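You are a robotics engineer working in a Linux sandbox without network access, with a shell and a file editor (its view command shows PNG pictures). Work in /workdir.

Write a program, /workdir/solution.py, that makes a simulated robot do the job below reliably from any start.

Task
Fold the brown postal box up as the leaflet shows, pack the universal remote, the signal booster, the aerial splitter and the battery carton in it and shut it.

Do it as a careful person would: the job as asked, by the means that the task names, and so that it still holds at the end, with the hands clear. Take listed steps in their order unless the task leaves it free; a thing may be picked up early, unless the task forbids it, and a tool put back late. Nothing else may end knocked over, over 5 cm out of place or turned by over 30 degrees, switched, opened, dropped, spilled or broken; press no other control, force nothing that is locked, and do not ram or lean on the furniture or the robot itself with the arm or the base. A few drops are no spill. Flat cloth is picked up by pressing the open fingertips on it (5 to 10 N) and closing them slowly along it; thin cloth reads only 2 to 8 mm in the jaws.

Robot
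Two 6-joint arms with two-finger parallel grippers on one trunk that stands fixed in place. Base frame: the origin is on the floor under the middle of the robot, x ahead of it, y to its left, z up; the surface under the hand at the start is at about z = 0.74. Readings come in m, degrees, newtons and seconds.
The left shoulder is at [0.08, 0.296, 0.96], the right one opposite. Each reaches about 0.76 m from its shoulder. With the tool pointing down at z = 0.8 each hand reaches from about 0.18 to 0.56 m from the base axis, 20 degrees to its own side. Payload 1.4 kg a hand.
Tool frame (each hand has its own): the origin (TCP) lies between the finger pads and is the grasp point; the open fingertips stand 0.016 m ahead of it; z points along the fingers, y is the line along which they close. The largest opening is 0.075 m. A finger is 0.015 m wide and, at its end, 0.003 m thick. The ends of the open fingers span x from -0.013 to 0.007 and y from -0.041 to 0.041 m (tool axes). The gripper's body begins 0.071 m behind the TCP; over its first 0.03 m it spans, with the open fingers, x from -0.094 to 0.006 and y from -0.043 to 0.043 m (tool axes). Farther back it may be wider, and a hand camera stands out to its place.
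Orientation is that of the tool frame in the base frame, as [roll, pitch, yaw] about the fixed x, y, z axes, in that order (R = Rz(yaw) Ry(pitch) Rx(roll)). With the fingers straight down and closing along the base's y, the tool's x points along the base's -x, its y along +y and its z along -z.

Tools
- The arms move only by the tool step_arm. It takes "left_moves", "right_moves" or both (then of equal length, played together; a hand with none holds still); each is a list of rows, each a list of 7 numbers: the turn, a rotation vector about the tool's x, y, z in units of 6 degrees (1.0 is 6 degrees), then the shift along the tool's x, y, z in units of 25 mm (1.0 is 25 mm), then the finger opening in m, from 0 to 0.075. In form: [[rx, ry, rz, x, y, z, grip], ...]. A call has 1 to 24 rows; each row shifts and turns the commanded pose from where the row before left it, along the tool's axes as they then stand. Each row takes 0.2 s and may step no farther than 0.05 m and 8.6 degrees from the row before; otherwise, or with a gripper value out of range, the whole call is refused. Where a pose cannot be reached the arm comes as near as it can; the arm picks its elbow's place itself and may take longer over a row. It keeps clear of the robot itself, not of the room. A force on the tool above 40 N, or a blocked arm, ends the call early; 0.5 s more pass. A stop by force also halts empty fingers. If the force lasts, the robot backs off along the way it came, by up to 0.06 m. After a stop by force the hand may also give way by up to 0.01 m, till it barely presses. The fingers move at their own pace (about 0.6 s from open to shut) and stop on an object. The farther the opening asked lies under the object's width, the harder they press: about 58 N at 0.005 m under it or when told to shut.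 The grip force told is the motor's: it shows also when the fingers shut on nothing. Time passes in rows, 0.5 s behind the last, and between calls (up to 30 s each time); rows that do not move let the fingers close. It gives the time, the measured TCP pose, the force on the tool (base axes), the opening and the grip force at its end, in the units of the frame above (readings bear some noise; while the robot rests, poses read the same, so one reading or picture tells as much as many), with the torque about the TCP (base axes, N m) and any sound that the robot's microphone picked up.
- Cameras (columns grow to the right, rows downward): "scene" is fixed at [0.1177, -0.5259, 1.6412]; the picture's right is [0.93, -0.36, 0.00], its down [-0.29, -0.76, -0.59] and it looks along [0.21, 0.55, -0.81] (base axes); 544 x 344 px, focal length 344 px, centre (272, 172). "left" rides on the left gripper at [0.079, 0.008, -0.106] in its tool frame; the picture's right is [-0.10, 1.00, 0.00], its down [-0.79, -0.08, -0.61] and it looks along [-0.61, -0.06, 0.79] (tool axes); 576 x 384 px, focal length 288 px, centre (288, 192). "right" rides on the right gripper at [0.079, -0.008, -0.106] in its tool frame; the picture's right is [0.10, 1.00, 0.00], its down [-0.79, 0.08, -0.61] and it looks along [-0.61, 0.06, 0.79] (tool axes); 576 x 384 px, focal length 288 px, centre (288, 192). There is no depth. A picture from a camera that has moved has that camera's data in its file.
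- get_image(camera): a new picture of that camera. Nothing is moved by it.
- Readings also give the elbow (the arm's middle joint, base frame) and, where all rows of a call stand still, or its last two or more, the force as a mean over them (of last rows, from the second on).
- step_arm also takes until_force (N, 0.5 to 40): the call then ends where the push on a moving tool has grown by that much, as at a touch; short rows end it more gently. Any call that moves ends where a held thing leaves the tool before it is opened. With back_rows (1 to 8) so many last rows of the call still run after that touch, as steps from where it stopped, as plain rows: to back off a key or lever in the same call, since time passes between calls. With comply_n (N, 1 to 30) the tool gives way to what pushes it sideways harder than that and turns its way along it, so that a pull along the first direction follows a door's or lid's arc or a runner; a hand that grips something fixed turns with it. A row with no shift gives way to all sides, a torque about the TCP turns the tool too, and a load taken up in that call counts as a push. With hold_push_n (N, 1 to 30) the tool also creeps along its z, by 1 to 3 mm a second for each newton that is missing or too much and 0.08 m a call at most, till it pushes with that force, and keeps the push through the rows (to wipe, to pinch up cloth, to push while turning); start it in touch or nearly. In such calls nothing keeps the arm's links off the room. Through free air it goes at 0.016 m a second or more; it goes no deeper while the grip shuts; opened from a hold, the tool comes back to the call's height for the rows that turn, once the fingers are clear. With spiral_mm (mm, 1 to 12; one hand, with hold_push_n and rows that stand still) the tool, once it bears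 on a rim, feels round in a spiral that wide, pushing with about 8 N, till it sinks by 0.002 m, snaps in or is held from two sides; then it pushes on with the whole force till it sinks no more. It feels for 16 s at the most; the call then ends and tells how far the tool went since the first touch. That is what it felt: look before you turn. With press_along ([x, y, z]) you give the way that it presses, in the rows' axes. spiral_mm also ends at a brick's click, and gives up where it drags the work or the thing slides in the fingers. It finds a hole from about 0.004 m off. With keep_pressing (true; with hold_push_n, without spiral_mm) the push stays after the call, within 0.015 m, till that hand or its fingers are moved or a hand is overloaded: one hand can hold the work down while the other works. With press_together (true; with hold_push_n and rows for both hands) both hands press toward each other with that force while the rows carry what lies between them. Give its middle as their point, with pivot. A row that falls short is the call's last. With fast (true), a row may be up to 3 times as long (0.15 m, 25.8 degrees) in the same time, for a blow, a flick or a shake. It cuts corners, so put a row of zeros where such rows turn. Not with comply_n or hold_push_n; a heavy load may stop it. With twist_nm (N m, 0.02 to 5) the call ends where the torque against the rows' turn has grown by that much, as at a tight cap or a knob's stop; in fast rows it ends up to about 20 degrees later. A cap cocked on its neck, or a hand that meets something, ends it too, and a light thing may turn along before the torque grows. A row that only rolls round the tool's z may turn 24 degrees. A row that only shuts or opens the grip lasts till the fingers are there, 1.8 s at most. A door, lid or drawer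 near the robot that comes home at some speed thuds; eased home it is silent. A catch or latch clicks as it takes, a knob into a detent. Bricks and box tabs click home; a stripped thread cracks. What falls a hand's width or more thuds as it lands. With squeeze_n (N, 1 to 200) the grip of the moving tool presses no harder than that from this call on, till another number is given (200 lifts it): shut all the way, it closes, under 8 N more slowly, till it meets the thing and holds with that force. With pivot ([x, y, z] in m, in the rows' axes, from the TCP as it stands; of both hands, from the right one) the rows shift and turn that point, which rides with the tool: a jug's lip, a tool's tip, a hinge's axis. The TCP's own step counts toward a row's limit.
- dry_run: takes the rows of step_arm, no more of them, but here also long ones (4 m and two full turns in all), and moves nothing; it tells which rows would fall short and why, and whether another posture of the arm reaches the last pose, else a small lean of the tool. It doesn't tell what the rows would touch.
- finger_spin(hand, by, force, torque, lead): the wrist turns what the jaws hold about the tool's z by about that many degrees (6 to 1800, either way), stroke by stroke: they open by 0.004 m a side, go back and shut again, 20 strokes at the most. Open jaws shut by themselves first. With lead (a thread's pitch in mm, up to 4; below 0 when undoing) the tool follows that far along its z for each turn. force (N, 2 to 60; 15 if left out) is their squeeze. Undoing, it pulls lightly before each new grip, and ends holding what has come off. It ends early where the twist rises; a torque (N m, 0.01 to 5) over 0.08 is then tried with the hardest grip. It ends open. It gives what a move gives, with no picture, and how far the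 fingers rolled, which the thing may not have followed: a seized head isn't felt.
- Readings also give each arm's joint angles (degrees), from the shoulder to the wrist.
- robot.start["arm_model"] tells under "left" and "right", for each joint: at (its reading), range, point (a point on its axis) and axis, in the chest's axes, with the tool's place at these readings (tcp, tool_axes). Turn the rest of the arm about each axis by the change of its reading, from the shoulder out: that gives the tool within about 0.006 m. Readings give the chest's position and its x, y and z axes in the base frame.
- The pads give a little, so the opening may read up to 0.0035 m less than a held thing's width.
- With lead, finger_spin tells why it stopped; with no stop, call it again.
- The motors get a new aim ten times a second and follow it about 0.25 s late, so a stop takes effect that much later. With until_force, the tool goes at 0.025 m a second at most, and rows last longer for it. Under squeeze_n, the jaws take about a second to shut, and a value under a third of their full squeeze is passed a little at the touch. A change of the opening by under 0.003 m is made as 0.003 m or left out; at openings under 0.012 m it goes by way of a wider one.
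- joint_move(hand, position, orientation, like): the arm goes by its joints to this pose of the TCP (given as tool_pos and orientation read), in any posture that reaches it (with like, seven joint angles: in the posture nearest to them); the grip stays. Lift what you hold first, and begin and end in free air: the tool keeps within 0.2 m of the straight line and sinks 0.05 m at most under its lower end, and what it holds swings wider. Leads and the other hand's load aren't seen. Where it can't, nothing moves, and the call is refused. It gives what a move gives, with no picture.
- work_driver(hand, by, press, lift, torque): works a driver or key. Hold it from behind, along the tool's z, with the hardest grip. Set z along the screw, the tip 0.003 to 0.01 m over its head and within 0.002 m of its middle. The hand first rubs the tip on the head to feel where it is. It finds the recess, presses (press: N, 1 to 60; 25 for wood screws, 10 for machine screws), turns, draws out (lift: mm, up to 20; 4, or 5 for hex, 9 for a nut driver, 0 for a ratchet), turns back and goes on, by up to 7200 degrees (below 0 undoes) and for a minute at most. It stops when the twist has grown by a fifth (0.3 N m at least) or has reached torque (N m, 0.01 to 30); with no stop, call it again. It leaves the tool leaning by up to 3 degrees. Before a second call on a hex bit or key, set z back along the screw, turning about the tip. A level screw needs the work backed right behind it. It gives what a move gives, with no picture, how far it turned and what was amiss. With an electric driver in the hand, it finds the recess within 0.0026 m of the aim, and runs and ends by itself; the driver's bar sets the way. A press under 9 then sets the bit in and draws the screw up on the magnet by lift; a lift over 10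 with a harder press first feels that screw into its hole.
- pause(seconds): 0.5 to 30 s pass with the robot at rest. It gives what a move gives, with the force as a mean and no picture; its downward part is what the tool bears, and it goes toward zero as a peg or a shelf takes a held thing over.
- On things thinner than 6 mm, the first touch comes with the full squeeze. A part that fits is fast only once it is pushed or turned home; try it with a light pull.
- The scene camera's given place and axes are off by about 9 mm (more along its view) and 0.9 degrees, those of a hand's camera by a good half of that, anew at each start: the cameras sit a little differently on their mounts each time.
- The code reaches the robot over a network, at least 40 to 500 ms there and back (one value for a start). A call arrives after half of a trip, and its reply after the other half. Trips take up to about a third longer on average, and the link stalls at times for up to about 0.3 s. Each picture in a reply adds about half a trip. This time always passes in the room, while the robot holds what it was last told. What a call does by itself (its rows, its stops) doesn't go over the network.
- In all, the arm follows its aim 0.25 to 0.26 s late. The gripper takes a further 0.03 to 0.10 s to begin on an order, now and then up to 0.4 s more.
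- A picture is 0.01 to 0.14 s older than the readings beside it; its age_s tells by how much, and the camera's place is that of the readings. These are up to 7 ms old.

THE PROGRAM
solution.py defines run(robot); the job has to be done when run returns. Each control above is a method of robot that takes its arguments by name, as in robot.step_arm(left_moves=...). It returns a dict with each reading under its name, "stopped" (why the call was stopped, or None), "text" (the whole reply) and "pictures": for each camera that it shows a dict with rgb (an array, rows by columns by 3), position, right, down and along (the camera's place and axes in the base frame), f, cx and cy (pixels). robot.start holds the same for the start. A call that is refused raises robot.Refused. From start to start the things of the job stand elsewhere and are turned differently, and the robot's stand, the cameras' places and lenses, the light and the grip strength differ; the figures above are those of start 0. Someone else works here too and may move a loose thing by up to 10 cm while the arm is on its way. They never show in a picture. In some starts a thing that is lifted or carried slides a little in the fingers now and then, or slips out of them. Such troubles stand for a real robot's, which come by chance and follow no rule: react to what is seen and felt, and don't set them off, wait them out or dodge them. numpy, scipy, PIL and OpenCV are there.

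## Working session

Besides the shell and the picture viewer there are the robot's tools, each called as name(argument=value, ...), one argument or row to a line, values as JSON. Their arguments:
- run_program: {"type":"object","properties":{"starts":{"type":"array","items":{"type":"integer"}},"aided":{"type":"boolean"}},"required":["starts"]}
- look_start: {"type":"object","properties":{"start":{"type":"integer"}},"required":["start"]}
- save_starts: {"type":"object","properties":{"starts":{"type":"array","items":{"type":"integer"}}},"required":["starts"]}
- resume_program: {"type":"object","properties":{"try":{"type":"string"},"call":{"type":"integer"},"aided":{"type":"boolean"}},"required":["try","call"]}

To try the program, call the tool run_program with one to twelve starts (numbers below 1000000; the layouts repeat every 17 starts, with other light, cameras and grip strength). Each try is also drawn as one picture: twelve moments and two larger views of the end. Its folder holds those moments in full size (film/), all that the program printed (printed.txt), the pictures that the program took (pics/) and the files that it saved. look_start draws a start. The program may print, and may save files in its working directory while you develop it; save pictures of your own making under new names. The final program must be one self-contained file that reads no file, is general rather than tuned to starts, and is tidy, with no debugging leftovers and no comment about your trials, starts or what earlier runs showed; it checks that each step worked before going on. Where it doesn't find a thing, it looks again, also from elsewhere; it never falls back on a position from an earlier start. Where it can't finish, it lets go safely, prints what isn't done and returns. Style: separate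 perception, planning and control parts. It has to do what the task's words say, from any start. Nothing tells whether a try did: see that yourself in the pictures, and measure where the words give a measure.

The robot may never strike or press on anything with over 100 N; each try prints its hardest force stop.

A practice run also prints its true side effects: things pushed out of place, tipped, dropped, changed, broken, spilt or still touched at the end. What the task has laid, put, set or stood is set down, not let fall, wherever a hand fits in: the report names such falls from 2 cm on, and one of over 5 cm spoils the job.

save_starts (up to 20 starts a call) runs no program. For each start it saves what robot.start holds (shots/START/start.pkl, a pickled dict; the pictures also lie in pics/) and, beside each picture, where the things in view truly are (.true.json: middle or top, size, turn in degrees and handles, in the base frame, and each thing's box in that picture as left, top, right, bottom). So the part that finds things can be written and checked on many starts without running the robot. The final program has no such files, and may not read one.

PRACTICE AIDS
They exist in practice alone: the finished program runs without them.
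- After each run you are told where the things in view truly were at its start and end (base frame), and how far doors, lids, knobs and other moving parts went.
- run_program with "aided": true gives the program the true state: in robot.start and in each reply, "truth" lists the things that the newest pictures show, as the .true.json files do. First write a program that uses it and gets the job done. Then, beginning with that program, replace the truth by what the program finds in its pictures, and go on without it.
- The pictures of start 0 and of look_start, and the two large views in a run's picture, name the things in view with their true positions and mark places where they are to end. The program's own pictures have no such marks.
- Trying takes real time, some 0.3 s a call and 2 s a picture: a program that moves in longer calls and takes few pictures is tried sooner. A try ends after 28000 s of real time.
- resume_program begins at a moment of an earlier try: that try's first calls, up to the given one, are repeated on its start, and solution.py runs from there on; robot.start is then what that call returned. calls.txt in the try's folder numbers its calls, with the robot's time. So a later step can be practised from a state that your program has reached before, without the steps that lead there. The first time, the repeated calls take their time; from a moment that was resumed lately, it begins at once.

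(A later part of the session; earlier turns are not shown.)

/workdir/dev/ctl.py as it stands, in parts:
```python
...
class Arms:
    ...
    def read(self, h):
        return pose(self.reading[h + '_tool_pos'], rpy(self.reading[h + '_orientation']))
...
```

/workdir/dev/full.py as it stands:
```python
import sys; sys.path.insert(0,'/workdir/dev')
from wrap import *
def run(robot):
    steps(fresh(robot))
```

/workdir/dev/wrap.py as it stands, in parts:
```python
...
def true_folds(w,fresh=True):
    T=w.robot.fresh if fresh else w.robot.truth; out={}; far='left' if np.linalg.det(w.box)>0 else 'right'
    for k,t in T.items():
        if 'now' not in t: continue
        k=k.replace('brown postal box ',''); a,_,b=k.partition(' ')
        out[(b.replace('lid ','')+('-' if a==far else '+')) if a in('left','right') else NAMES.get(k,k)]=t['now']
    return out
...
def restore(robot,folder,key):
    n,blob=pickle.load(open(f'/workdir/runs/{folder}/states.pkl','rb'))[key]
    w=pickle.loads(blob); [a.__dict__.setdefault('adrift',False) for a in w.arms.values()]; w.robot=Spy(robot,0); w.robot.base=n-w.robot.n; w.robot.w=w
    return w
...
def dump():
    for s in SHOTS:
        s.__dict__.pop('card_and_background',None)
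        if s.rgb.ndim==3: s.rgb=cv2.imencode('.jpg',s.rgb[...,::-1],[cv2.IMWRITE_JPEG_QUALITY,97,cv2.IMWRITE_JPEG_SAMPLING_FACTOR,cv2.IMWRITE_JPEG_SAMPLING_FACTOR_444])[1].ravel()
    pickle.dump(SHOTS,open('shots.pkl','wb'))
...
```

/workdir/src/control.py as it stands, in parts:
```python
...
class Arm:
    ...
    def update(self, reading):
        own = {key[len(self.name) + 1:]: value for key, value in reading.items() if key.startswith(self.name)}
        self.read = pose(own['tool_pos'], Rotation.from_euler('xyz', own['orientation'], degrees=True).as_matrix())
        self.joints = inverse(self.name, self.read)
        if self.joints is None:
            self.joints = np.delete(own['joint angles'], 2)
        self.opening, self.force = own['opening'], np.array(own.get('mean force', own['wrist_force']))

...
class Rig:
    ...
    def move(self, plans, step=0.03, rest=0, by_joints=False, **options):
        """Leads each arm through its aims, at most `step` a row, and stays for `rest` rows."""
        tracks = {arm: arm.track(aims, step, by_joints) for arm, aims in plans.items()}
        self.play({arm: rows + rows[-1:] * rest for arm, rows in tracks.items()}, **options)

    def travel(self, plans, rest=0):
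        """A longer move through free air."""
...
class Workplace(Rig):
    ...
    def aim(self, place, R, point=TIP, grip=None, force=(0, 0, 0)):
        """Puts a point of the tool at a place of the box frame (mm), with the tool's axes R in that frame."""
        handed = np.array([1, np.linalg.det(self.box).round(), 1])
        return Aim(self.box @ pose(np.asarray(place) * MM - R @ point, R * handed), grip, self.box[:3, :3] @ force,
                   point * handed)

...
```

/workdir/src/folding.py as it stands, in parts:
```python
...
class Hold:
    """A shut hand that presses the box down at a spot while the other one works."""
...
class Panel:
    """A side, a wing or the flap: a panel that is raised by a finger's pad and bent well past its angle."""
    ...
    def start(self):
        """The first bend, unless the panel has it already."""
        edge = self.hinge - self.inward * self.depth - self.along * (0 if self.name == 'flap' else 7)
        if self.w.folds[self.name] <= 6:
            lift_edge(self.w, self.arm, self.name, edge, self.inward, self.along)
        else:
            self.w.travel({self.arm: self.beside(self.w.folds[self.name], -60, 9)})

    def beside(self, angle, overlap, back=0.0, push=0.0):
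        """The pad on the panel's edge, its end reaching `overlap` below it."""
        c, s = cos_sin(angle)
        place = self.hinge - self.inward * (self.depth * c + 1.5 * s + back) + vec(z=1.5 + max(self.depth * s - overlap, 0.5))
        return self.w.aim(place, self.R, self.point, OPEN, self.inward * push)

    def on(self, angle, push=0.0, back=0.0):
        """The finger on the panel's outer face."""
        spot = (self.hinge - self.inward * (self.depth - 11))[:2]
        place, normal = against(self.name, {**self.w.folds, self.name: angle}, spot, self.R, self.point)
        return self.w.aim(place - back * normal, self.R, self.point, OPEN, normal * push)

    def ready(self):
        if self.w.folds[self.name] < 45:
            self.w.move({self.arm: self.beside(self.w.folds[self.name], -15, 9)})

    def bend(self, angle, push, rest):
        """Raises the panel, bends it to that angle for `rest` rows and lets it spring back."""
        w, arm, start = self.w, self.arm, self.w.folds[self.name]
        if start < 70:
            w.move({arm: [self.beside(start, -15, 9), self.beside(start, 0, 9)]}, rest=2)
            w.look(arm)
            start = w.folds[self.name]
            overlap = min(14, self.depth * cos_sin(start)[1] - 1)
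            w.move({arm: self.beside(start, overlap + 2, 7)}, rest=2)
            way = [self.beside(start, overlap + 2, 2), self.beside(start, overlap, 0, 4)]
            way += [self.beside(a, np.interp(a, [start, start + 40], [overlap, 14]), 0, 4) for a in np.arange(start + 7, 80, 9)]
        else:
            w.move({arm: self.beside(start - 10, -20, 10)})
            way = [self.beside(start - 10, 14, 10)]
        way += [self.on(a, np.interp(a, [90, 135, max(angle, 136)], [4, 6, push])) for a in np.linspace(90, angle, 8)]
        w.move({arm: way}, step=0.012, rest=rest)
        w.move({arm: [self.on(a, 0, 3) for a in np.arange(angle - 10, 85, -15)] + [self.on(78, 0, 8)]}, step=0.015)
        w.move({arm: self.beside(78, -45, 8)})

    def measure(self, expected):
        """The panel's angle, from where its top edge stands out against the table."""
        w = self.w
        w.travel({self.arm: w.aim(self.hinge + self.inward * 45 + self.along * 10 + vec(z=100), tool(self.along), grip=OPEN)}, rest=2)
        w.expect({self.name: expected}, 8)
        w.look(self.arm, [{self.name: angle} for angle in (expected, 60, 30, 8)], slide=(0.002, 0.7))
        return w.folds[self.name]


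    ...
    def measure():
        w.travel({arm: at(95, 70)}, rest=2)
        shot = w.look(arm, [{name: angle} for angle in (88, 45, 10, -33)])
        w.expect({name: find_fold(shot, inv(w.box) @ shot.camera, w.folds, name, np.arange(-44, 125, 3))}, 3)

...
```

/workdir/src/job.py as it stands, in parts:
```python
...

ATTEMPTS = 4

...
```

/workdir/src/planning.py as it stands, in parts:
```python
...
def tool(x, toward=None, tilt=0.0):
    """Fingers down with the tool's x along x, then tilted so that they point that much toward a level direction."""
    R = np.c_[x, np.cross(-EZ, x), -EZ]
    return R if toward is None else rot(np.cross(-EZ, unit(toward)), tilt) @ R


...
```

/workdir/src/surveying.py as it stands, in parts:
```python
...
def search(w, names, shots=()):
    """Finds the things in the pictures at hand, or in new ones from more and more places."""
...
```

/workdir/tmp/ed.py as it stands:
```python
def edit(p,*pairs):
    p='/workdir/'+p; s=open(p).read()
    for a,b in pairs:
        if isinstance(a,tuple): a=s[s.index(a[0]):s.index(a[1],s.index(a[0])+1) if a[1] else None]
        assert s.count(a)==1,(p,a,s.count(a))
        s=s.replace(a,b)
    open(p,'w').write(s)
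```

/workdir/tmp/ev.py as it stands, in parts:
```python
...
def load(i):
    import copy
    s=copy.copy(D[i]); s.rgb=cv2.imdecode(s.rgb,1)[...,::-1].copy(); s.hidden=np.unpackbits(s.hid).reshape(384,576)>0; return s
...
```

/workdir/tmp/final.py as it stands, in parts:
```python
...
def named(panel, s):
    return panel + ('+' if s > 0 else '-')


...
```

View /workdir/tmp/v.png

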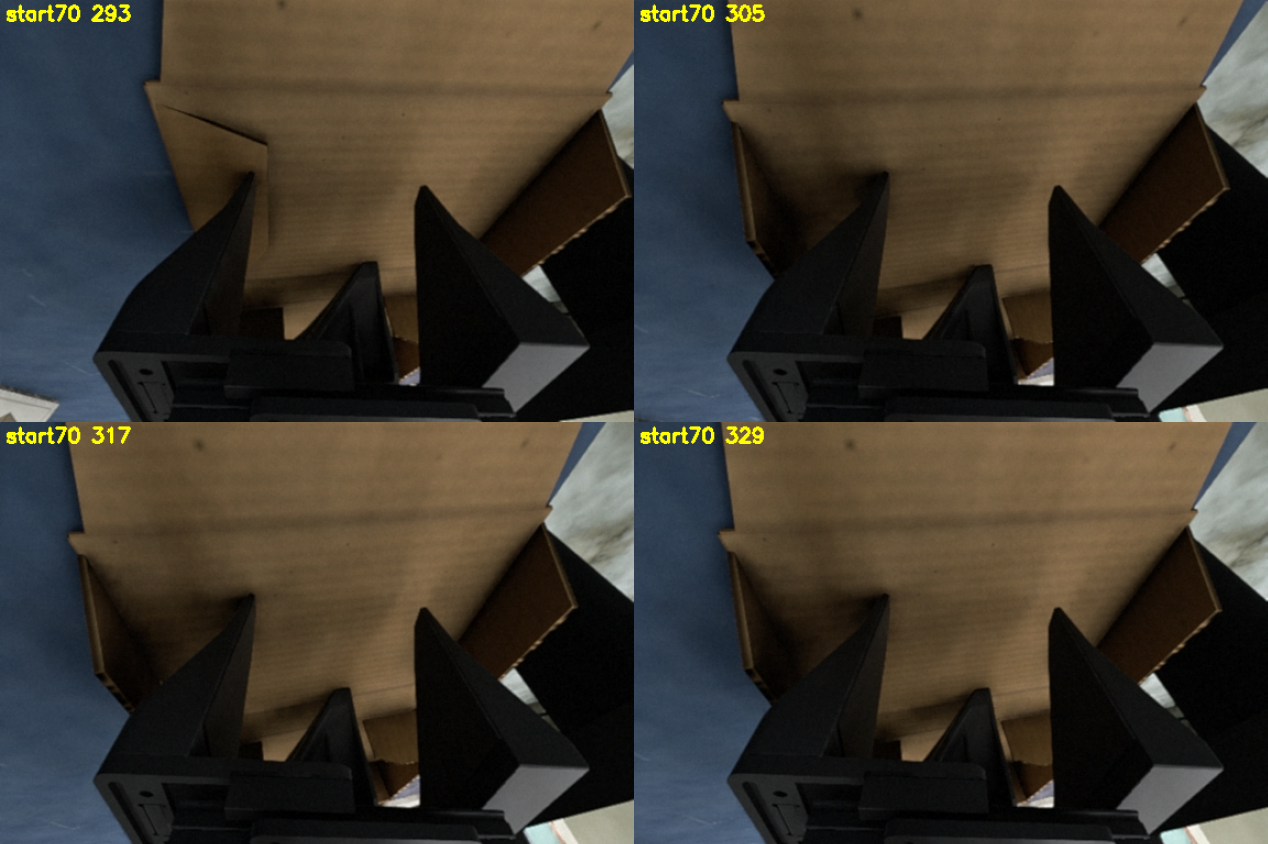

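```bash
cd /workdir && cat > tmp/bends.py <<'EOF'
import re,glob,collections,sys
by=collections.defaultdict(list)
for f in sorted(sum((glob.glob(f'/workdir/runs/{p}_*/log.txt') for p in sys.argv[1:]),[])):
    L=open(f,errors='ignore').read().split('\n'); step=1; seq=collections.defaultdict(list)
    for i,l in enumerate(L):
        m=re.match(r'== \[\d+\] t\d+ (\d+)',l)
        if m: step=int(m.group(1))+1
        k={1:'side-',2:'side+',9:'wing+',10:'wing-',11:'flap'}.get(step)
        if k and '/measure' in l and 'LOOK' in L[i+1]:
            a=re.search(r'true.*?'+re.escape(k)+r'=(\d+).*\| off',L[i+1]); seq[k].append(a[1] if a else '?')
    for k,v in seq.items(): by[k].append('>'.join(v)+('(%s)'%f.split('/')[-2] if len(v)>1 else ''))
for k,v in by.items(): print(k,len(v),' '.join(sorted(v)))
EOF
python tmp/bends.py 061 063 067 068 069 082; grep -a "bend\|lift_edge" runs/083_start70/log.txt | cut -c1-130 | sed -n 1,30p
```

```text
side- 45 85 85 85 85 85 85 85 85 86 86 86 86 86 86 86 86 86 86 86 86 86 86 86 86 86 86 86 86 86 86 86 86 86 87 87 87 88 88 89 89 89 89 90 91 91
side+ 45 86 86 86 87 87 87 88 88 88 88 88 88 88 88 88 88 88 88 88 88 88 88 88 88 88 89 89 89 89 89 89 89 89 89 89 89 89 89 89 89 89 89 89 90 90
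wing+ 32 48>100(067_start37) 48>100(068_start51) 91>102(069_start57) 92 92 92 92 92 92 93 93 93 93 93 93 93 93 93 94 94 94 94 94 94 94 94 94 95 95 95 95 96
wing- 32 96 96 97 97 97 97 97 97 97 97 97 97 97>101>82>103(069_start57) 98 98 98 98 98 98 98 98 98 98 98 98 98>78>78(082_start70) 99 99 99 99 99 99
flap 31 61 62 62 63 63 63 64 64 64 64 65 65 65 65 65 65 65 65 65 65 65 66 66 66 66 66 67 67 67 68 6>73(068_start50)
  [273] t466 start/lift_edge 5  r p[ 528.6 -208.9   90.5] F[-7. -2.  1.] o74.9   
  [274] t468 start/lift_edge 4  r p[ 526.5 -209.5   32.5] F[-1.  1.  2.] o74.9   
  [276] t469 start/lift_edge 3  r p[ 527.  -210.6   25.2] F[-0. -0.  3.] o74.9   
  [278] t472 start/lift_edge 8  r p[ 526.6 -210.    13.7] F[-8. -1. 23.] o74.1   
  [279] t473 start/lift_edge 2  r p[ 526.8 -210.5   12.3] F[-7.  0. 29.] o74.1   
  [280] t476 start/lift_edge 12  r p[ 511.3 -208.1   28.3] F[ 1. -1. 19.] o51.5   
  [281] t479 start/lift_edge 9  r p[ 485.5 -208.    53.7] F[ 3.  2. -1.] o74.9   
  [288] t488 bend 4  r p[ 530.6 -223.    36.6] F[-1.  1.  1.] o74.9 >> wing-=16   
  [291] t489 bend 3  r p[ 524.7 -223.1   22.9] F[ 5. -0.  4.] o74.9 >> wing-=16   
  [293] t495 bend 24  r p[ 444.7 -223.4   28.8] F[ 4. -1.  8.] o74.9 >> wing-=172   
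  [295] t496 bend 4  r p[ 444.7 -223.4   28.7] F[ 4. -0.  9.] o74.9 >> wing-=172   
  [297] t498 bend 7  r p[ 500.6 -221.9   49.8] F[-5. -0.  1.] o74.9 >> wing-=98   
  [299] t500 bend 2  r p[ 502.9 -222.7  103.5] F[ 0.  0. -2.] o74.9 >> wing-=98   
  [303] t503 bend 3  r p[ 500.8 -224.9   84.3] F[-5. -2.  0.] o74.9 >> wing-=98   
  [305] t509 bend 24  r p[ 431.4 -225.6   26.8] F[ 3. -1.  2.] o74.9 >> wing-=98   
  [307] t512 bend 9  r p[ 431.4 -225.6   26.8] F[ 3. -0.  2.] o74.9 >> wing-=98   
  [309] t514 bend 7  r p[ 494.8 -221.5   50.8] F[-5.  0.  0.] o74.9 >> wing-=58   
  [311] t515 bend 2  r p[ 505.  -221.5  103.3] F[ 1.  0. -1.] o74.9 >> wing-=78   
  [315] t519 bend 3  r p[ 512.9 -226.4   82.3] F[-6. -1.  1.] o74.9 >> wing-=78   
  [317] t524 bend 24  r p[ 425.8 -227.1   26.3] F[-0.  0.  6.] o74.9 >> wing-=98   
  [319] t527 bend 8  r p[ 425.8 -227.1   26.2] F[ 1. -0.  8.] o74.9 >> wing-=98   
  [321] t529 bend 9  r p[ 494.2 -222.1   50.3] F[-7.  1.  1.] o74.9 >> wing-=60   
  [323] t530 bend 2  r p[ 504.5 -220.8  103.9] F[ 1.  2. -2.] o74.9 >> wing-=78   
  [327] t534 bend 3  r p[ 513.2 -226.5   81.9] F[-6. -1. -0.] o74.9 >> wing-=78   
  [329] t540 bend 24  r p[ 430.1 -227.3   26.8] F[ 3. -1.  4.] o74.9 >> wing-=98   
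  [331] t542 bend 10  r p[ 430.1 -227.3   26.8] F[ 2. -1.  3.] o74.9 >> wing-=98   
  [333] t544 bend 7  r p[ 494.8 -223.1   50.8] F[-6. -0.  1.] o74.9 >> wing-=59   
  [335] t546 bend 2  r p[ 503.7 -221.8  103.5] F[-0.  0. -2.] o74.9 >> wing-=78   
```

```bash
cd /workdir && python - <<'EOF'
import sys; sys.path.insert(0,'tmp')
from ed import edit
edit('src/folding.py',
(("        way += [self.on(a, np.interp(a, [90, 135","    def measure(self"),
"""        pushes = (4, 6, push) if start < 70 else (0, 2, push)      # a crease that has been bent before is softer
        way += [self.on(a, np.interp(a, [90, 135, max(angle, 136)], pushes)) for a in np.linspace(90, angle, 8)]
        w.move({arm: way}, step=0.012, rest=rest)
        w.move({arm: [self.on(angle - 10, 0, 3), self.beside(max(angle - 50, 78), -12, 2)]}, step=0.01)
        w.move({arm: self.beside(90, -45)})

"""))
EOF
sed -n '/    def bend/,/^def raise_side/p' src/folding.py
cat > solution.py <<'EOF'
import sys; sys.path.insert(0,'/workdir/dev')
from wrap import *
def run(robot):
    w=restore(robot,'082_start70',9); W[0]=w
    TRACE.update(bend='right'); TRACE_KEYS.extend(['wing-','wing+','flap'])
    try:
      for s in (1,-1,0):
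        p=Panel(w,named('wing',s),w.lid_hand,vec(s*96.8,238),vec(-s),41.6,EY) if s else Panel(w, 'flap', w.lid_hand, vec(15, 283.5), -EY, 41.5, EX)
        w.travel({w.front_hand: w.aim(vec(15, 60, 130), tool(EX, EY, 32), grip=0)})
        p.start(); p.ready()
        with Hold(w, w.front_hand, vec(15, 150)):
            for a in ((165,11,10),(168,14,18),(172,18,24)) if s else ((128, 6, 6), (134, 6, 8), (142, 7, 10)):
                p.bend(*a); print(p.name,a,round(p.measure(95 if s else 68)),true_folds(w).get(p.name))
    finally: dump()
EOF
python -c "
import pickle; print(pickle.load(open('runs/082_start70/states.pkl','rb'))[9][0])"
```

```text
    def bend(self, angle, push, rest):
        """Raises the panel, bends it to that angle for `rest` rows and lets it spring back."""
        w, arm, start = self.w, self.arm, self.w.folds[self.name]
        if start < 70:
            w.move({arm: [self.beside(start, -15, 9), self.beside(start, 0, 9)]}, rest=2)
            w.look(arm)
            start = w.folds[self.name]
            overlap = min(14, self.depth * cos_sin(start)[1] - 1)
            w.move({arm: self.beside(start, overlap + 2, 7)}, rest=2)
            way = [self.beside(start, overlap + 2, 2), self.beside(start, overlap, 0, 4)]
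            way += [self.beside(a, np.interp(a, [start, start + 40], [overlap, 14]), 0, 4) for a in np.arange(start + 7, 80, 9)]
        else:
            w.move({arm: self.beside(start - 10, -20, 10)})
            way = [self.beside(start - 10, 14, 10)]
        pushes = (4, 6, push) if start < 70 else (0, 2, push)      # a crease that has been bent before is softer
        way += [self.on(a, np.interp(a, [90, 135, max(angle, 136)], pushes)) for a in np.linspace(90, angle, 8)]
        w.move({arm: way}, step=0.012, rest=rest)
        w.move({arm: [self.on(angle - 10, 0, 3), self.beside(max(angle - 50, 78), -12, 2)]}, step=0.01)
        w.move({arm: self.beside(90, -45)})

    def measure(self, expected):
        """The panel's angle, from where its top edge stands out against the table."""
        w = self.w
        w.travel({self.arm: w.aim(self.hinge + self.inward * 45 + self.along * 10 + vec(z=100), tool(self.along), grip=OPEN)}, rest=2)
        w.expect({self.name: expected}, 8)
        w.look(self.arm, [{self.name: angle} for angle in (expected, 60, 30, 8)], slide=(0.002, 0.7))
        return w.folds[self.name]


def raise_side(w, s):
247
```

resume_program(
  try="082_start70",
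  call=247,
  aided=true,
)

```text
start 70: the program ran to its end; ended at 635 s after 165 calls; force stops 0; side effects: none; picture: runs/084_start70/film.png
truly, at the start (base frame, m): brown postal box middle [0.494, -0.02, 0.741], turned 163.0 degrees; universal remote middle [0.619, 0.35, 0.749], turned 53.0 degrees; brown postal box inside top [0.493, -0.021, 0.743], turned 163.0 degrees; signal booster middle [0.547, -0.428, 0.751], turned -12.0 degrees; aerial splitter middle [0.775, -0.311, 0.748], turned -102.0 degrees; battery carton middle [0.389, 0.297, 0.748], turned 36.0 degrees; brown postal box right lid wing middle [0.323, -0.188, 0.741], turned to 0.0 degrees (shut 90.0, open 0.0); brown postal box right front ear middle [0.403, 0.119, 0.741], turned to -0.0 degrees (shut 90.0, open 0.0); brown postal box right back ear middle [0.343, -0.085, 0.741], turned to 0.0 degrees (shut 90.0, open 0.0); brown postal box lid middle [0.435, -0.218, 0.741], turned to 0.0 degrees (shut 90.0, open 0.0); brown postal box back wall middle [0.463, -0.122, 0.741], turned to -0.0 degrees (shut 90.0, open 0.0); brown postal box right side middle [0.373, 0.016, 0.741], turned to 0.0 degrees (shut 90.0, open 0.0); brown postal box lid flap middle [0.407, -0.311, 0.741], turned to 0.0 degrees (shut 90.0, open 0.0); brown postal box wall top middle [0.532, 0.109, 0.741], turned to -0.0 degrees (shut 90.0, open 0.0); brown postal box inner wall middle [0.54, 0.135, 0.741], turned to -0.0 degrees (shut 90.0, open 0.0); brown postal box front wall middle [0.524, 0.082, 0.741], turned to -0.0 degrees (shut 90.0, open 0.0)
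truly, at the end (base frame, m): brown postal box middle [0.418, 0.016, 0.742], turned -179.0 degrees; universal remote middle [0.619, 0.35, 0.749], turned 53.0 degrees; brown postal box inside top [0.418, 0.014, 0.743], turned -179.0 degrees; signal booster middle [0.547, -0.428, 0.751], turned -12.0 degrees; aerial splitter middle [0.775, -0.311, 0.748], turned -102.0 degrees; battery carton middle [0.389, 0.297, 0.748], turned 36.0 degrees; brown postal box lid flap middle [0.423, -0.271, 0.761], turned to 80.1 degrees (shut 90.0, open 0.0); brown postal box back wall middle [0.42, -0.09, 0.742], turned to -0.0 degrees (shut 90.0, open 0.0); brown postal box right back ear middle [0.345, -0.066, 0.766], turned to 85.6 degrees (shut 90.0, open 0.0); brown postal box lid middle [0.422, -0.191, 0.741], turned to 0.0 degrees (shut 90.0, open 0.0); brown postal box right lid wing middle [0.329, -0.196, 0.76], turned to 103.4 degrees (shut 90.0, open 0.0); brown postal box left back ear middle [0.494, -0.062, 0.766], turned to 86.9 degrees (shut 90.0, open 0.0); brown postal box left lid wing middle [0.514, -0.193, 0.76], turned to 103.5 degrees (shut 90.0, open 0.0); brown postal box right side middle [0.316, 0.014, 0.766], turned to 89.2 degrees (shut 90.0, open 0.0); brown postal box left side middle [0.52, 0.018, 0.766], turned to 89.2 degrees (shut 90.0, open 0.0); brown postal box wall top middle [0.417, 0.095, 0.791], turned to 90.4 degrees (shut 90.0, open 0.0)
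truly, parts that move: brown postal box right lid wing turns from 90 (shut) to 0 (open) degrees: 0 at the start, 0 to 172 on the way, 103.4 at the end; brown postal box right front ear turns from 90 (shut) to 0 (open) degrees: -0 at the start, -69.6 to 156.8 on the way, 89.6 at the end; brown postal box right back ear turns from 90 (shut) to 0 (open) degrees: 0 at the start, -69.6 to 160 on the way, 85.6 at the end; brown postal box lid turns from 90 (shut) to 0 (open) degrees: 0 at the start, 0 to 0.1 on the way, 0 at the end; brown postal box back wall turns from 90 (shut) to 0 (open) degrees: -0 at the start, -0.1 to -0 on the way, -0 at the end; brown postal box right side turns from 90 (shut) to 0 (open) degrees: 0 at the start, 0 to 158.2 on the way, 89.2 at the end; brown postal box lid flap turns from 90 (shut) to 0 (open) degrees: 0 at the start, 0 to 139.4 on the way, 80.1 at the end; brown postal box wall top turns from 90 (shut) to 0 (open) degrees: -0 at the start, -0 to 97.1 on the way, 90.4 at the end
wing+ (165, 11, 10) 95 94.9
wing+ (168, 14, 18) 102 102.1
wing+ (172, 18, 24) 104 103.4
wing- (165, 11, 10) 95 98.4
wing- (168, 14, 18) 95 102.8
wing- (172, 18, 24) 95 103.5
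flap (128, 6, 6) 64 65.0
flap (134, 6, 8) 73 74.8
flap (142, 7, 10) 78 80.1
```

```bash
cd /workdir; grep -a "==" runs/082_start67/log.txt | sed -n '10,20p' | sed -e 's/\(bear\|side\|fear\)[+-]=[0-9]* //g' | cut -c1-220; grep -a -n "wing-=" runs/082_start67/log.txt | grep -a LOOK | sed -e 's/LOOK.*\(wing-=[0-9]*\).*/\1/' | tr '\n' ' ' | cut -c1-900; sed -i 's/^ATTEMPTS = 4/ATTEMPTS = 5/' src/job.py; cp dev/full.py solution.py; cp -r src backup/src_085
```

```text
== [313] t636 9 folding the lid's near wing: box(412,36,-89) wing+=93 inner=88 rim=91 front=89 wing-=1
== [364] t736 10 folding the lid's far wing: box(399,43,-91) wing+=93 inner=88 rim=91 front=89 wing-=99
== [396] t797 11 folding the lid's flap: box(419,31,-90) wing+=93 inner=88 rim=91 front=89 flap=61 wing-=99
== [415] t832 12 packing the universal remote: box(418,31,-89) wing+=93 inner=88 rim=91 front=89 flap=61 wing-=99 mote[  0.4 -31.1  12. ]/0
== [432] t866 13 packing the battery carton: box(417,32,-89) wing+=93 inner=88 rim=91 front=89 flap=61 wing-=99 mote[  0.4 -31.1  12. ]/0 rton[20.5 28.  11. ]/-8
== [468] t933 14 packing the signal booster: box(416,31,-89) wing+=93 inner=88 rim=91 front=89 flap=61 wing-=99 mote[  0.4 -31.1  12. ]/0 rton[20.5 28.  11. ]/-8 ster[-51.4  32.7  14. ]/1
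== [485] t967 15 packing the aerial splitter: box(417,32,-90) wing+=93 inner=88 rim=91 front=89 flap=61 wing-=99 mote[  0.3 -32.1  12. ]/0 rton[20.5 28.  11. ]/-8 ster[-51.4  31.7  14. ]/1 tter[60.6 28.9 11. ]/0
== [520] t1055 16 shutting the lid: box(417,33,-89) wing+=90 inner=89 rim=91 front=89 lid=93 flap=87 back=88 wing-=88 mote[  1.4 -31.1  12. ]/0 rton[21.5 27.9 11. ]/-8 ster[-54.4  31.9  14. ]/2 tter[61.6 29.8 11. ]/0
173:  [188] wing-=1 294:  [305] wing-=1 300:  [311] wing-=1 307:  [317] wing-=1 309:  [319] wing-=1 340:  [350] wing-=16 346:  [356] wing-=16 352:  [362] wing-=99 358:  [367] wing-=99 364:  [373] wing-=99 368:  [377] wing-=99 370:  [379] wing-=99 374:  [383] wing-=99 380:  [389] wing-=99 385:  [394] wing-=99 498:  [502] wing-=99 501:  [505] wing-=99 514:  [518] wing-=88 
```

```bash
cd /workdir && for f in runs/082_* runs/069_* runs/068_* runs/067_*; do grep -a "== .* 15 packing" $f/log.txt | sed -e 's/.*mote/mote/' | sed "s|^|${f:5:3}_${f:14} |" | tr -d '\n'; grep -a "== .* 16 shut" $f/log.txt | grep -a -o " \(wing[+-]\|lid\)=[0-9]*" | tr -d '\n'; echo; done | grep mote | tr -s ' '; sed -n '/^class Thing/,/^def /p' src/models.py; sed -n '/^def slot/,/^def packing_tilts/p' src/planning.py; sed -n '/^def in_box/,/^def /p' src/planning.py
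```

```text
082_63 mote[ -3.6 -32.9 12. ]/0 rton[16.5 28.7 11. ]/-1 ster[-46.5 31.8 14. ]/0 tter[60.5 28.9 11. ]/-1 lid=93 wing+=90 wing-=95
082_64 mote[ -4.5 -30.9 12. ]/0 rton[18.5 28.7 11. ]/-1 ster[-41.5 29.7 14. ]/-1 tter[59.5 26. 11. ]/-1 wing+=90 lid=92 wing-=96
082_65 mote[ -4.5 -31.1 12. ]/0 rton[18.5 27.3 11. ]/0 ster[-48.6 34.2 14. ]/2 tter[59.5 31. 11. ]/0 lid=94 wing+=90 wing-=96
082_66 mote[ -1.9 -31.1 12. ]/-0 rton[18.9 30.7 11. ]/-1 ster[-46.2 33.4 14. ]/-1 tter[60.1 28.1 11. ]/-1 wing-=96 lid=94 wing+=90
082_67 mote[ 0.3 -32.1 12. ]/0 rton[20.5 28. 11. ]/-8 ster[-51.4 31.7 14. ]/1 tter[60.6 28.9 11. ]/0 wing+=90 lid=93 wing-=88
082_68 mote[ -2.6 -33. 12. ]/0 rton[18.5 28.7 11. ]/0 ster[-39.4 33.7 14. ]/0 tter[60.5 29.9 11. ]/0 lid=93 wing+=90 wing-=96
082_69 mote[ -6. -30. 12.]/0 rton[17. 28. 11.]/0 ster[-46. 32. 14.]/1 tter[62. 30. 11.]/1 wing-=97 lid=92 wing+=90
082_71 mote[ -4. -28. 12.]/0 rton[20. 30. 11.]/0 ster[-39. 30. 14.]/1 tter[61. 28. 11.]/0 wing-=96 lid=91 wing+=91
082_72 mote[ 4.5 -28.1 12. ]/0 rton[19.5 29.7 11. ]/-1 ster[-46.5 31.8 14. ]/1 tter[58.5 29. 11. ]/-1 wing+=91 lid=93 wing-=97
069_57 mote[ -2.6 -32. 12. ]/1 rton[16.5 29.7 11. ]/0 ster[-33.5 30.6 19. ]/0 tter[61.5 29.9 11. ]/0 lid=94 wing+=91 wing-=102
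069_58 mote[ -5.4 -33.1 12. ]/0 rton[16.5 26.3 11. ]/-1 ster[-45.5 28.2 14. ]/1
069_60 mote[ -2. -32. 12.]/0 rton[19. 28. 11.]/-1 ster[-45. 31. 14.]/0 tter[60. 28. 11.]/0 wing+=91 lid=93 wing-=97
069_62 mote[ -3.7 -31.9 12. ]/1 rton[14.4 27.3 11. ]/-7 ster[-41.6 28.2 19. ]/-1 tter[58.4 44. 11. ]/11 lid=94 wing+=91 wing-=98
068_35 mote[ -7.5 -30.1 12. ]/0 rton[17.5 28.3 11. ]/0 ster[-47.5 30.2 14. ]/1 tter[63.5 27.1 11. ]/-8 wing-=95 lid=92 wing+=90
068_48 mote[ -3. -30. 12.]/0 rton[18. 30. 11.]/0 ster[-48. 30. 14.]/1 tter[58. 29. 11.]/0 lid=94 wing+=91 wing-=96
068_50 mote[ -1. -29.1 12. ]/-1 rton[18.3 30.3 11. ]/-7 ster[-46.3 28. 14. ]/0 tter[57. 26.2 11. ]/0 wing+=91 lid=92 wing-=97
068_51 mote[ -4. -34. 12.]/0 rton[21. 26. 11.]/0 ster[-40. 30. 14.]/0 tter[61. 29. 11.]/-1 lid=94 wing+=90 wing-=96
068_52 mote[ -5.6 -32.9 12. ]/0 rton[17.4 24.7 11. ]/1 ster[-46.5 31.8 14. ]/1 tter[61.5 27.9 11. ]/0 wing-=98 lid=92 wing+=91
068_53 mote[ 0.5 -29. 12. ]/-1 rton[20.5 29.6 11. ]/0 ster[-46.4 32.8 14. ]/0 tter[65.5 26.9 11. ]/0 wing+=91 lid=94 wing-=97
068_54 mote[ -4. -31. 12.]/-1 rton[19. 27. 11.]/0 ster[-39. 32. 14.]/0 tter[61. 27. 11.]/0 wing-=96 lid=93 wing+=91
068_55 mote[ -4. -28.2 12. ]/-0 rton[19.9 30.7 11. ]/-0 ster[-47.2 34.4 14. ]/-0 tter[61. 29.1 11. ]/0 wing+=90 lid=94 wing-=94
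068_56 mote[ -5.4 -32.1 12. ]/0 rton[19.5 28.3 11. ]/0 ster[-49.6 32.1 14. ]/1 tter[66.6 26.2 11. ]/2 wing-=96 lid=94 wing+=92
067_26 mote[ -6. -32. 12.]/0 rton[17. 28. 11.]/0 ster[-50. 33. 14.]/0 tter[58. 30. 11.]/0 wing+=90 lid=94 wing-=94
067_33 mote[ -1.6 -31. 12. ]/0 rton[18.5 29.1 11. ]/-10 ster[-45.4 32.4 14. ]/1 tter[58.6 29. 11. ]/0 wing+=91 lid=94 wing-=96
067_34 mote[ -4. -33. 12.]/-1 rton[20. 28. 11.]/-1 ster[-42. 33. 14.]/0 tter[61. 29. 11.]/0 lid=94 wing+=90 wing-=96
067_36 mote[ -3.5 -30.9 12. ]/-2 rton[17.5 30.7 11. ]/1 ster[-47.4 32.8 14. ]/0 tter[61.5 26.9 11. ]/0 wing+=92 lid=93 wing-=96
067_37 mote[ -4. -32. 12.]/0 rton[22. 28. 11.]/0 ster[-40. 30. 14.]/1 tter[62. 26. 11.]/0 wing-=96 lid=93 wing+=92
067_44 mote[ -1.1 -32. 12. ]/0 rton[20. 29.3 11. ]/0 ster[-39.1 26.4 14. ]/0 tter[59. 27. 11.]/0 wing+=90 lid=92 wing-=96
067_47 mote[ -0.6 -32. 12. ]/0 rton[20.5 26.6 11. ]/-1 ster[-37.5 29.7 14. ]/0 tter[62.5 25.9 11. ]/-1 wing+=91 lid=92 wing-=96
class Thing:
    """A thing to pack. The jaws close along its y; `seen` is the part that has its colour, `slot` its place in the box."""

    def __init__(self, size, seen, squeeze, slot, nudge):
        self.size, self.seen, self.squeeze, self.slot, self.nudge = vec(*size) * MM, block(*seen), squeeze, slot, nudge


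THINGS = {
    'universal remote': Thing((140, 41, 19), (135, 40, 0, 18), 25, (0, -31), 0),
    'battery carton': Thing((31, 54, 16), (31, 54, 0, 16), 8, (18.5, 29), 0),
    'signal booster': Thing((92, 46, 22), (74, 46, 0, 22), 25, (-43, 29), -6),
    'aerial splitter': Thing((46, 48, 17), (20, 40, 16.5, 17), 25, (61, 29), 6),
}
def slot(w, name, turn, aside=0.0):
    """The thing's place in the box, turned so that the tool's x points toward the robot there."""
    x, y = THINGS[name].slot
    return pose(apply(w.box, vec(x + aside, y, CARD) * MM), rot(EZ, heading(w.box[:, 0]) - turn))


def on_card(w, place):
    return clearance(card_solids(w.box, w.folds), place[:3, 3]) < 0.004


def in_box(w, name, place):
    """Whether the thing lies between the walls."""
    corners = apply(inv(w.box) @ place, THINGS[name].seen)[:, :2] / MM
    return bool(((corners > (-100, -75)) & (corners < (100, 83))).all())


def packing_tilts(w, name):
def in_box(w, name, place):
    """Whether the thing lies between the walls."""
    corners = apply(inv(w.box) @ place, THINGS[name].seen)[:, :2] / MM
    return bool(((corners > (-100, -75)) & (corners < (100, 83))).all())


def packing_tilts(w, name):
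```

run_program(
  starts=[73,74,75,76,77,78,79,80,81,82],
  aided=true,
)

```text
start 73: the program ran to its end; ended at 784 s after 487 calls; force stops 0; side effects: none; picture: runs/085_start73/film.png
truly, at the start (base frame, m): brown postal box middle [0.462, 0.125, 0.741], turned 144.0 degrees; universal remote middle [0.465, 0.396, 0.749], turned -81.0 degrees; brown postal box inside top [0.461, 0.124, 0.743], turned 144.0 degrees; signal booster middle [0.347, -0.259, 0.751], turned 83.0 degrees; aerial splitter middle [0.572, -0.388, 0.748], turned -14.0 degrees; battery carton middle [0.631, 0.327, 0.748], turned -41.0 degrees; brown postal box right side middle [0.36, 0.2, 0.741], turned to 0.0 degrees (shut 90.0, open 0.0); brown postal box right back ear middle [0.298, 0.115, 0.741], turned to 0.0 degrees (shut 90.0, open 0.0); brown postal box right front ear middle [0.424, 0.287, 0.741], turned to -0.0 degrees (shut 90.0, open 0.0); brown postal box lid flap middle [0.282, -0.119, 0.741], turned to 0.0 degrees (shut 90.0, open 0.0); brown postal box back wall middle [0.399, 0.04, 0.741], turned to -0.0 degrees (shut 90.0, open 0.0); brown postal box lid middle [0.339, -0.041, 0.741], turned to -0.0 degrees (shut 90.0, open 0.0); brown postal box right lid wing middle [0.244, 0.025, 0.741], turned to 0.0 degrees (shut 90.0, open 0.0); brown postal box front wall middle [0.525, 0.211, 0.741], turned to -0.0 degrees (shut 90.0, open 0.0); brown postal box wall top middle [0.541, 0.233, 0.741], turned to -0.0 degrees (shut 90.0, open 0.0); brown postal box inner wall middle [0.558, 0.256, 0.741], turned to -0.0 degrees (shut 90.0, open 0.0)
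truly, at the end (base frame, m): brown postal box middle [0.395, 0.036, 0.741], turned -179.0 degrees; universal remote middle [0.397, 0.068, 0.752], turned -89.0 degrees; brown postal box inside top [0.395, 0.034, 0.743], turned -179.0 degrees; battery carton middle [0.377, 0.008, 0.751], turned 0.0 degrees; brown postal box wall top middle [0.394, 0.114, 0.791], turned to 90.1 degrees (shut 90.0, open 0.0); brown postal box front wall middle [0.394, 0.118, 0.766], turned to 89.4 degrees (shut 90.0, open 0.0); brown postal box inner wall middle [0.395, 0.11, 0.766], turned to 89.0 degrees (shut 90.0, open 0.0); brown postal box lid flap middle [0.395, 0.106, 0.766], turned to 87.0 degrees (shut 90.0, open 0.0); brown postal box back wall middle [0.396, -0.046, 0.766], turned to 88.8 degrees (shut 90.0, open 0.0); brown postal box right side middle [0.294, 0.034, 0.766], turned to 89.9 degrees (shut 90.0, open 0.0); brown postal box lid middle [0.396, 0.03, 0.788], turned to 92.9 degrees (shut 90.0, open 0.0); brown postal box left side middle [0.497, 0.037, 0.766], turned to 89.4 degrees (shut 90.0, open 0.0)
truly, parts that move: brown postal box right side turns from 90 (shut) to 0 (open) degrees: 0 at the start, 0 to 158.3 on the way, 89.9 at the end; brown postal box right back ear turns from 90 (shut) to 0 (open) degrees: 0 at the start, -69.8 to 162 on the way, 89.5 at the end; brown postal box right front ear turns from 90 (shut) to 0 (open) degrees: -0 at the start, -69.8 to 152.9 on the way, 89.6 at the end; brown postal box lid flap turns from 90 (shut) to 0 (open) degrees: 0 at the start, 0 to 124.5 on the way, 87 at the end; brown postal box back wall turns from 90 (shut) to 0 (open) degrees: -0 at the start, -0.1 to 90.5 on the way, 88.8 at the end; brown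 postal box lid turns from 90 (shut) to 0 (open) degrees: -0 at the start, -0 to 92.9 on the way, 92.9 at the end; brown postal box right lid wing turns from 90 (shut) to 0 (open) degrees: 0 at the start, 0 to 167.8 on the way, 91.1 at the end; brown postal box front wall turns from 90 (shut) to 0 (open) degrees: -0 at the start, -0.1 to 90.7 on the way, 89.4 at the end
OK 16 ['[378] packing the battery carton: the battery carton slipped out of the fingers'] side+=90 fear+=90 flap=87 bear+=90 wing-=95 front=89 rim=90 inner=89 lid=93 back=89 wing+=91 side-=89 bear-=90 fear-=90

start 74: the program ran to its end; ended at 859 s after 483 calls; force stops 0; side effects: none; picture: runs/085_start74/film.png
truly, at the start (base frame, m): brown postal box middle [0.461, 0.094, 0.741], turned 163.0 degrees; universal remote middle [0.282, 0.493, 0.749], turned -175.0 degrees; brown postal box inside top [0.46, 0.092, 0.743], turned 163.0 degrees; signal booster middle [0.4, -0.317, 0.751], turned -91.0 degrees; aerial splitter middle [0.292, -0.272, 0.748], turned -33.0 degrees; battery carton middle [0.551, 0.384, 0.748], turned 138.0 degrees; brown postal box right lid wing middle [0.289, -0.074, 0.741], turned to 0.0 degrees (shut 90.0, open 0.0); brown postal box lid middle [0.401, -0.105, 0.741], turned to 0.0 degrees (shut 90.0, open 0.0); brown postal box right back ear middle [0.309, 0.029, 0.741], turned to 0.0 degrees (shut 90.0, open 0.0); brown postal box back wall middle [0.43, -0.008, 0.741], turned to -0.0 degrees (shut 90.0, open 0.0); brown postal box lid flap middle [0.373, -0.197, 0.741], turned to 0.0 degrees (shut 90.0, open 0.0); brown postal box left lid wing middle [0.511, -0.141, 0.741], turned to 0.0 degrees (shut 90.0, open 0.0); brown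 postal box right side middle [0.34, 0.13, 0.741], turned to 0.0 degrees (shut 90.0, open 0.0); brown postal box left back ear middle [0.551, -0.044, 0.741], turned to 0.0 degrees (shut 90.0, open 0.0); brown postal box left side middle [0.581, 0.057, 0.741], turned to 0.0 degrees (shut 90.0, open 0.0); brown postal box right front ear middle [0.371, 0.233, 0.741], turned to -0.0 degrees (shut 90.0, open 0.0)
truly, at the end (base frame, m): brown postal box middle [0.388, 0.056, 0.741], turned -178.0 degrees; universal remote middle [0.387, 0.088, 0.752], turned 92.0 degrees; brown postal box inside top [0.388, 0.055, 0.743], turned -178.0 degrees; battery carton middle [0.368, 0.026, 0.751], turned -178.0 degrees; brown postal box wall top middle [0.385, 0.135, 0.79], turned to 90.9 degrees (shut 90.0, open 0.0); brown postal box front wall middle [0.385, 0.138, 0.766], turned to 89.4 degrees (shut 90.0, open 0.0); brown postal box lid flap middle [0.385, 0.127, 0.765], turned to 86.4 degrees (shut 90.0, open 0.0); brown postal box right side middle [0.286, 0.052, 0.766], turned to 89.9 degrees (shut 90.0, open 0.0); brown postal box lid middle [0.388, 0.05, 0.788], turned to 93.5 degrees (shut 90.0, open 0.0); brown postal box back wall middle [0.391, -0.026, 0.766], turned to 88.3 degrees (shut 90.0, open 0.0); brown postal box left side middle [0.49, 0.06, 0.766], turned to 89.5 degrees (shut 90.0, open 0.0)
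truly, parts that move: brown postal box right lid wing turns from 90 (shut) to 0 (open) degrees: 0 at the start, 0 to 169.1 on the way, 90.9 at the end; brown postal box lid turns from 90 (shut) to 0 (open) degrees: 0 at the start, 0 to 93.5 on the way, 93.5 at the end; brown postal box right back ear turns from 90 (shut) to 0 (open) degrees: 0 at the start, -67.6 to 161.5 on the way, 89.5 at the end; brown postal box back wall turns from 90 (shut) to 0 (open) degrees: -0 at the start, -0.1 to 90.5 on the way, 88.3 at the end; brown postal box lid flap turns from 90 (shut) to 0 (open) degrees: 0 at the start, 0 to 125.1 on the way, 86.4 at the end; brown postal box left lid wing turns from 90 (shut) to 0 (open) degrees: 0 at the start, 0 to 172 on the way, 96.2 at the end; brown postal box right side turns from 90 (shut) to 0 (open) degrees: 0 at the start, 0 to 157.6 on the way, 89.9 at the end; brown postal box left back ear turns from 90 (shut) to 0 (open) degrees: 0 at the start, -40.3 to 166.7 on the way, 89.5 at the end
OK 16 [] fear+=90 flap=86 side+=90 inner=88 rim=91 front=89 lid=94 wing+=91 wing-=96 bear+=90 back=88 side-=90 bear-=90 fear-=90

start 75: the program ran to its end; ended at 868 s after 546 calls; force stops 0; side effects: none; picture: runs/085_start75/film.png
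truly, at the start (base frame, m): brown postal box middle [0.467, -0.047, 0.741], turned -179.0 degrees; universal remote middle [0.653, 0.247, 0.749], turned -47.0 degrees; brown postal box inside top [0.467, -0.048, 0.743], turned -179.0 degrees; signal booster middle [0.535, -0.536, 0.751], turned 4.0 degrees; aerial splitter middle [0.481, -0.442, 0.748], turned 26.0 degrees; battery carton middle [0.398, 0.268, 0.748], turned 91.0 degrees; brown postal box right front ear middle [0.339, 0.059, 0.741], turned to -0.0 degrees (shut 90.0, open 0.0); brown postal box right back ear middle [0.342, -0.154, 0.741], turned to 0.0 degrees (shut 90.0, open 0.0); brown postal box right side middle [0.34, -0.048, 0.741], turned to 0.0 degrees (shut 90.0, open 0.0); brown postal box wall top middle [0.465, 0.087, 0.741], turned to -0.0 degrees (shut 90.0, open 0.0); brown postal box front wall middle [0.465, 0.06, 0.741], turned to -0.0 degrees (shut 90.0, open 0.0); brown postal box inner wall middle [0.464, 0.115, 0.741], turned to -0.0 degrees (shut 90.0, open 0.0); brown postal box right lid wing middle [0.354, -0.259, 0.741], turned to 0.0 degrees (shut 90.0, open 0.0); brown postal box back wall middle [0.468, -0.153, 0.741], turned to -0.0 degrees (shut 90.0, open 0.0); brown postal box lid middle [0.47, -0.254, 0.741], turned to 0.0 degrees (shut 90.0, open 0.0); brown postal box left front ear middle [0.591, 0.063, 0.741], turned to -0.0 degrees (shut 90.0, open 0.0)
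truly, at the end (base frame, m): brown postal box middle [0.396, 0.003, 0.741], turned -180.0 degrees; universal remote middle [0.401, 0.034, 0.752], turned -90.0 degrees; brown postal box inside top [0.396, 0.001, 0.743], turned -180.0 degrees; battery carton middle [0.376, -0.027, 0.751], turned -180.0 degrees; brown postal box wall top middle [0.395, 0.081, 0.791], turned to 89.5 degrees (shut 90.0, open 0.0); brown postal box front wall middle [0.395, 0.085, 0.766], turned to 89.4 degrees (shut 90.0, open 0.0); brown postal box back wall middle [0.396, -0.079, 0.766], turned to 88.2 degrees (shut 90.0, open 0.0); brown postal box inner wall middle [0.395, 0.078, 0.766], turned to 89.6 degrees (shut 90.0, open 0.0); brown postal box lid flap middle [0.395, 0.073, 0.766], turned to 86.5 degrees (shut 90.0, open 0.0); brown postal box right side middle [0.294, 0.002, 0.766], turned to 90.4 degrees (shut 90.0, open 0.0); brown postal box lid middle [0.396, -0.004, 0.788], turned to 93.4 degrees (shut 90.0, open 0.0); brown postal box left side middle [0.497, 0.004, 0.766], turned to 89.4 degrees (shut 90.0, open 0.0)
truly, parts that move: brown postal box right front ear turns from 90 (shut) to 0 (open) degrees: -0 at the start, -70.3 to 151.5 on the way, 89.6 at the end; brown postal box right back ear turns from 90 (shut) to 0 (open) degrees: 0 at the start, -70.2 to 161.4 on the way, 89.5 at the end; brown postal box right side turns from 90 (shut) to 0 (open) degrees: 0 at the start, -8.2 to 158.4 on the way, 90.4 at the end; brown postal box wall top turns from 90 (shut) to 0 (open) degrees: -0 at the start, -0 to 98.2 on the way, 89.5 at the end; brown postal box front wall turns from 90 (shut) to 0 (open) degrees: -0 at the start, -0 to 90.6 on the way, 89.4 at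 the end; brown postal box inner wall turns from 90 (shut) to 0 (open) degrees: -0 at the start, -0.3 to 107.6 on the way, 89.6 at the end; brown postal box right lid wing turns from 90 (shut) to 0 (open) degrees: 0 at the start, 0 to 164.4 on the way, 90.3 at the end; brown postal box back wall turns from 90 (shut) to 0 (open) degrees: -0 at the start, -0.4 to 90.5 on the way, 88.2 at the end
OK 16 ['[409] packing the universal remote: the universal remote slipped out of the fingers'] wing+=90 bear+=90 flap=86 lid=93 back=88 fear+=90 inner=90 side+=90 rim=90 wing-=95 front=89 side-=89 fear-=90 bear-=90

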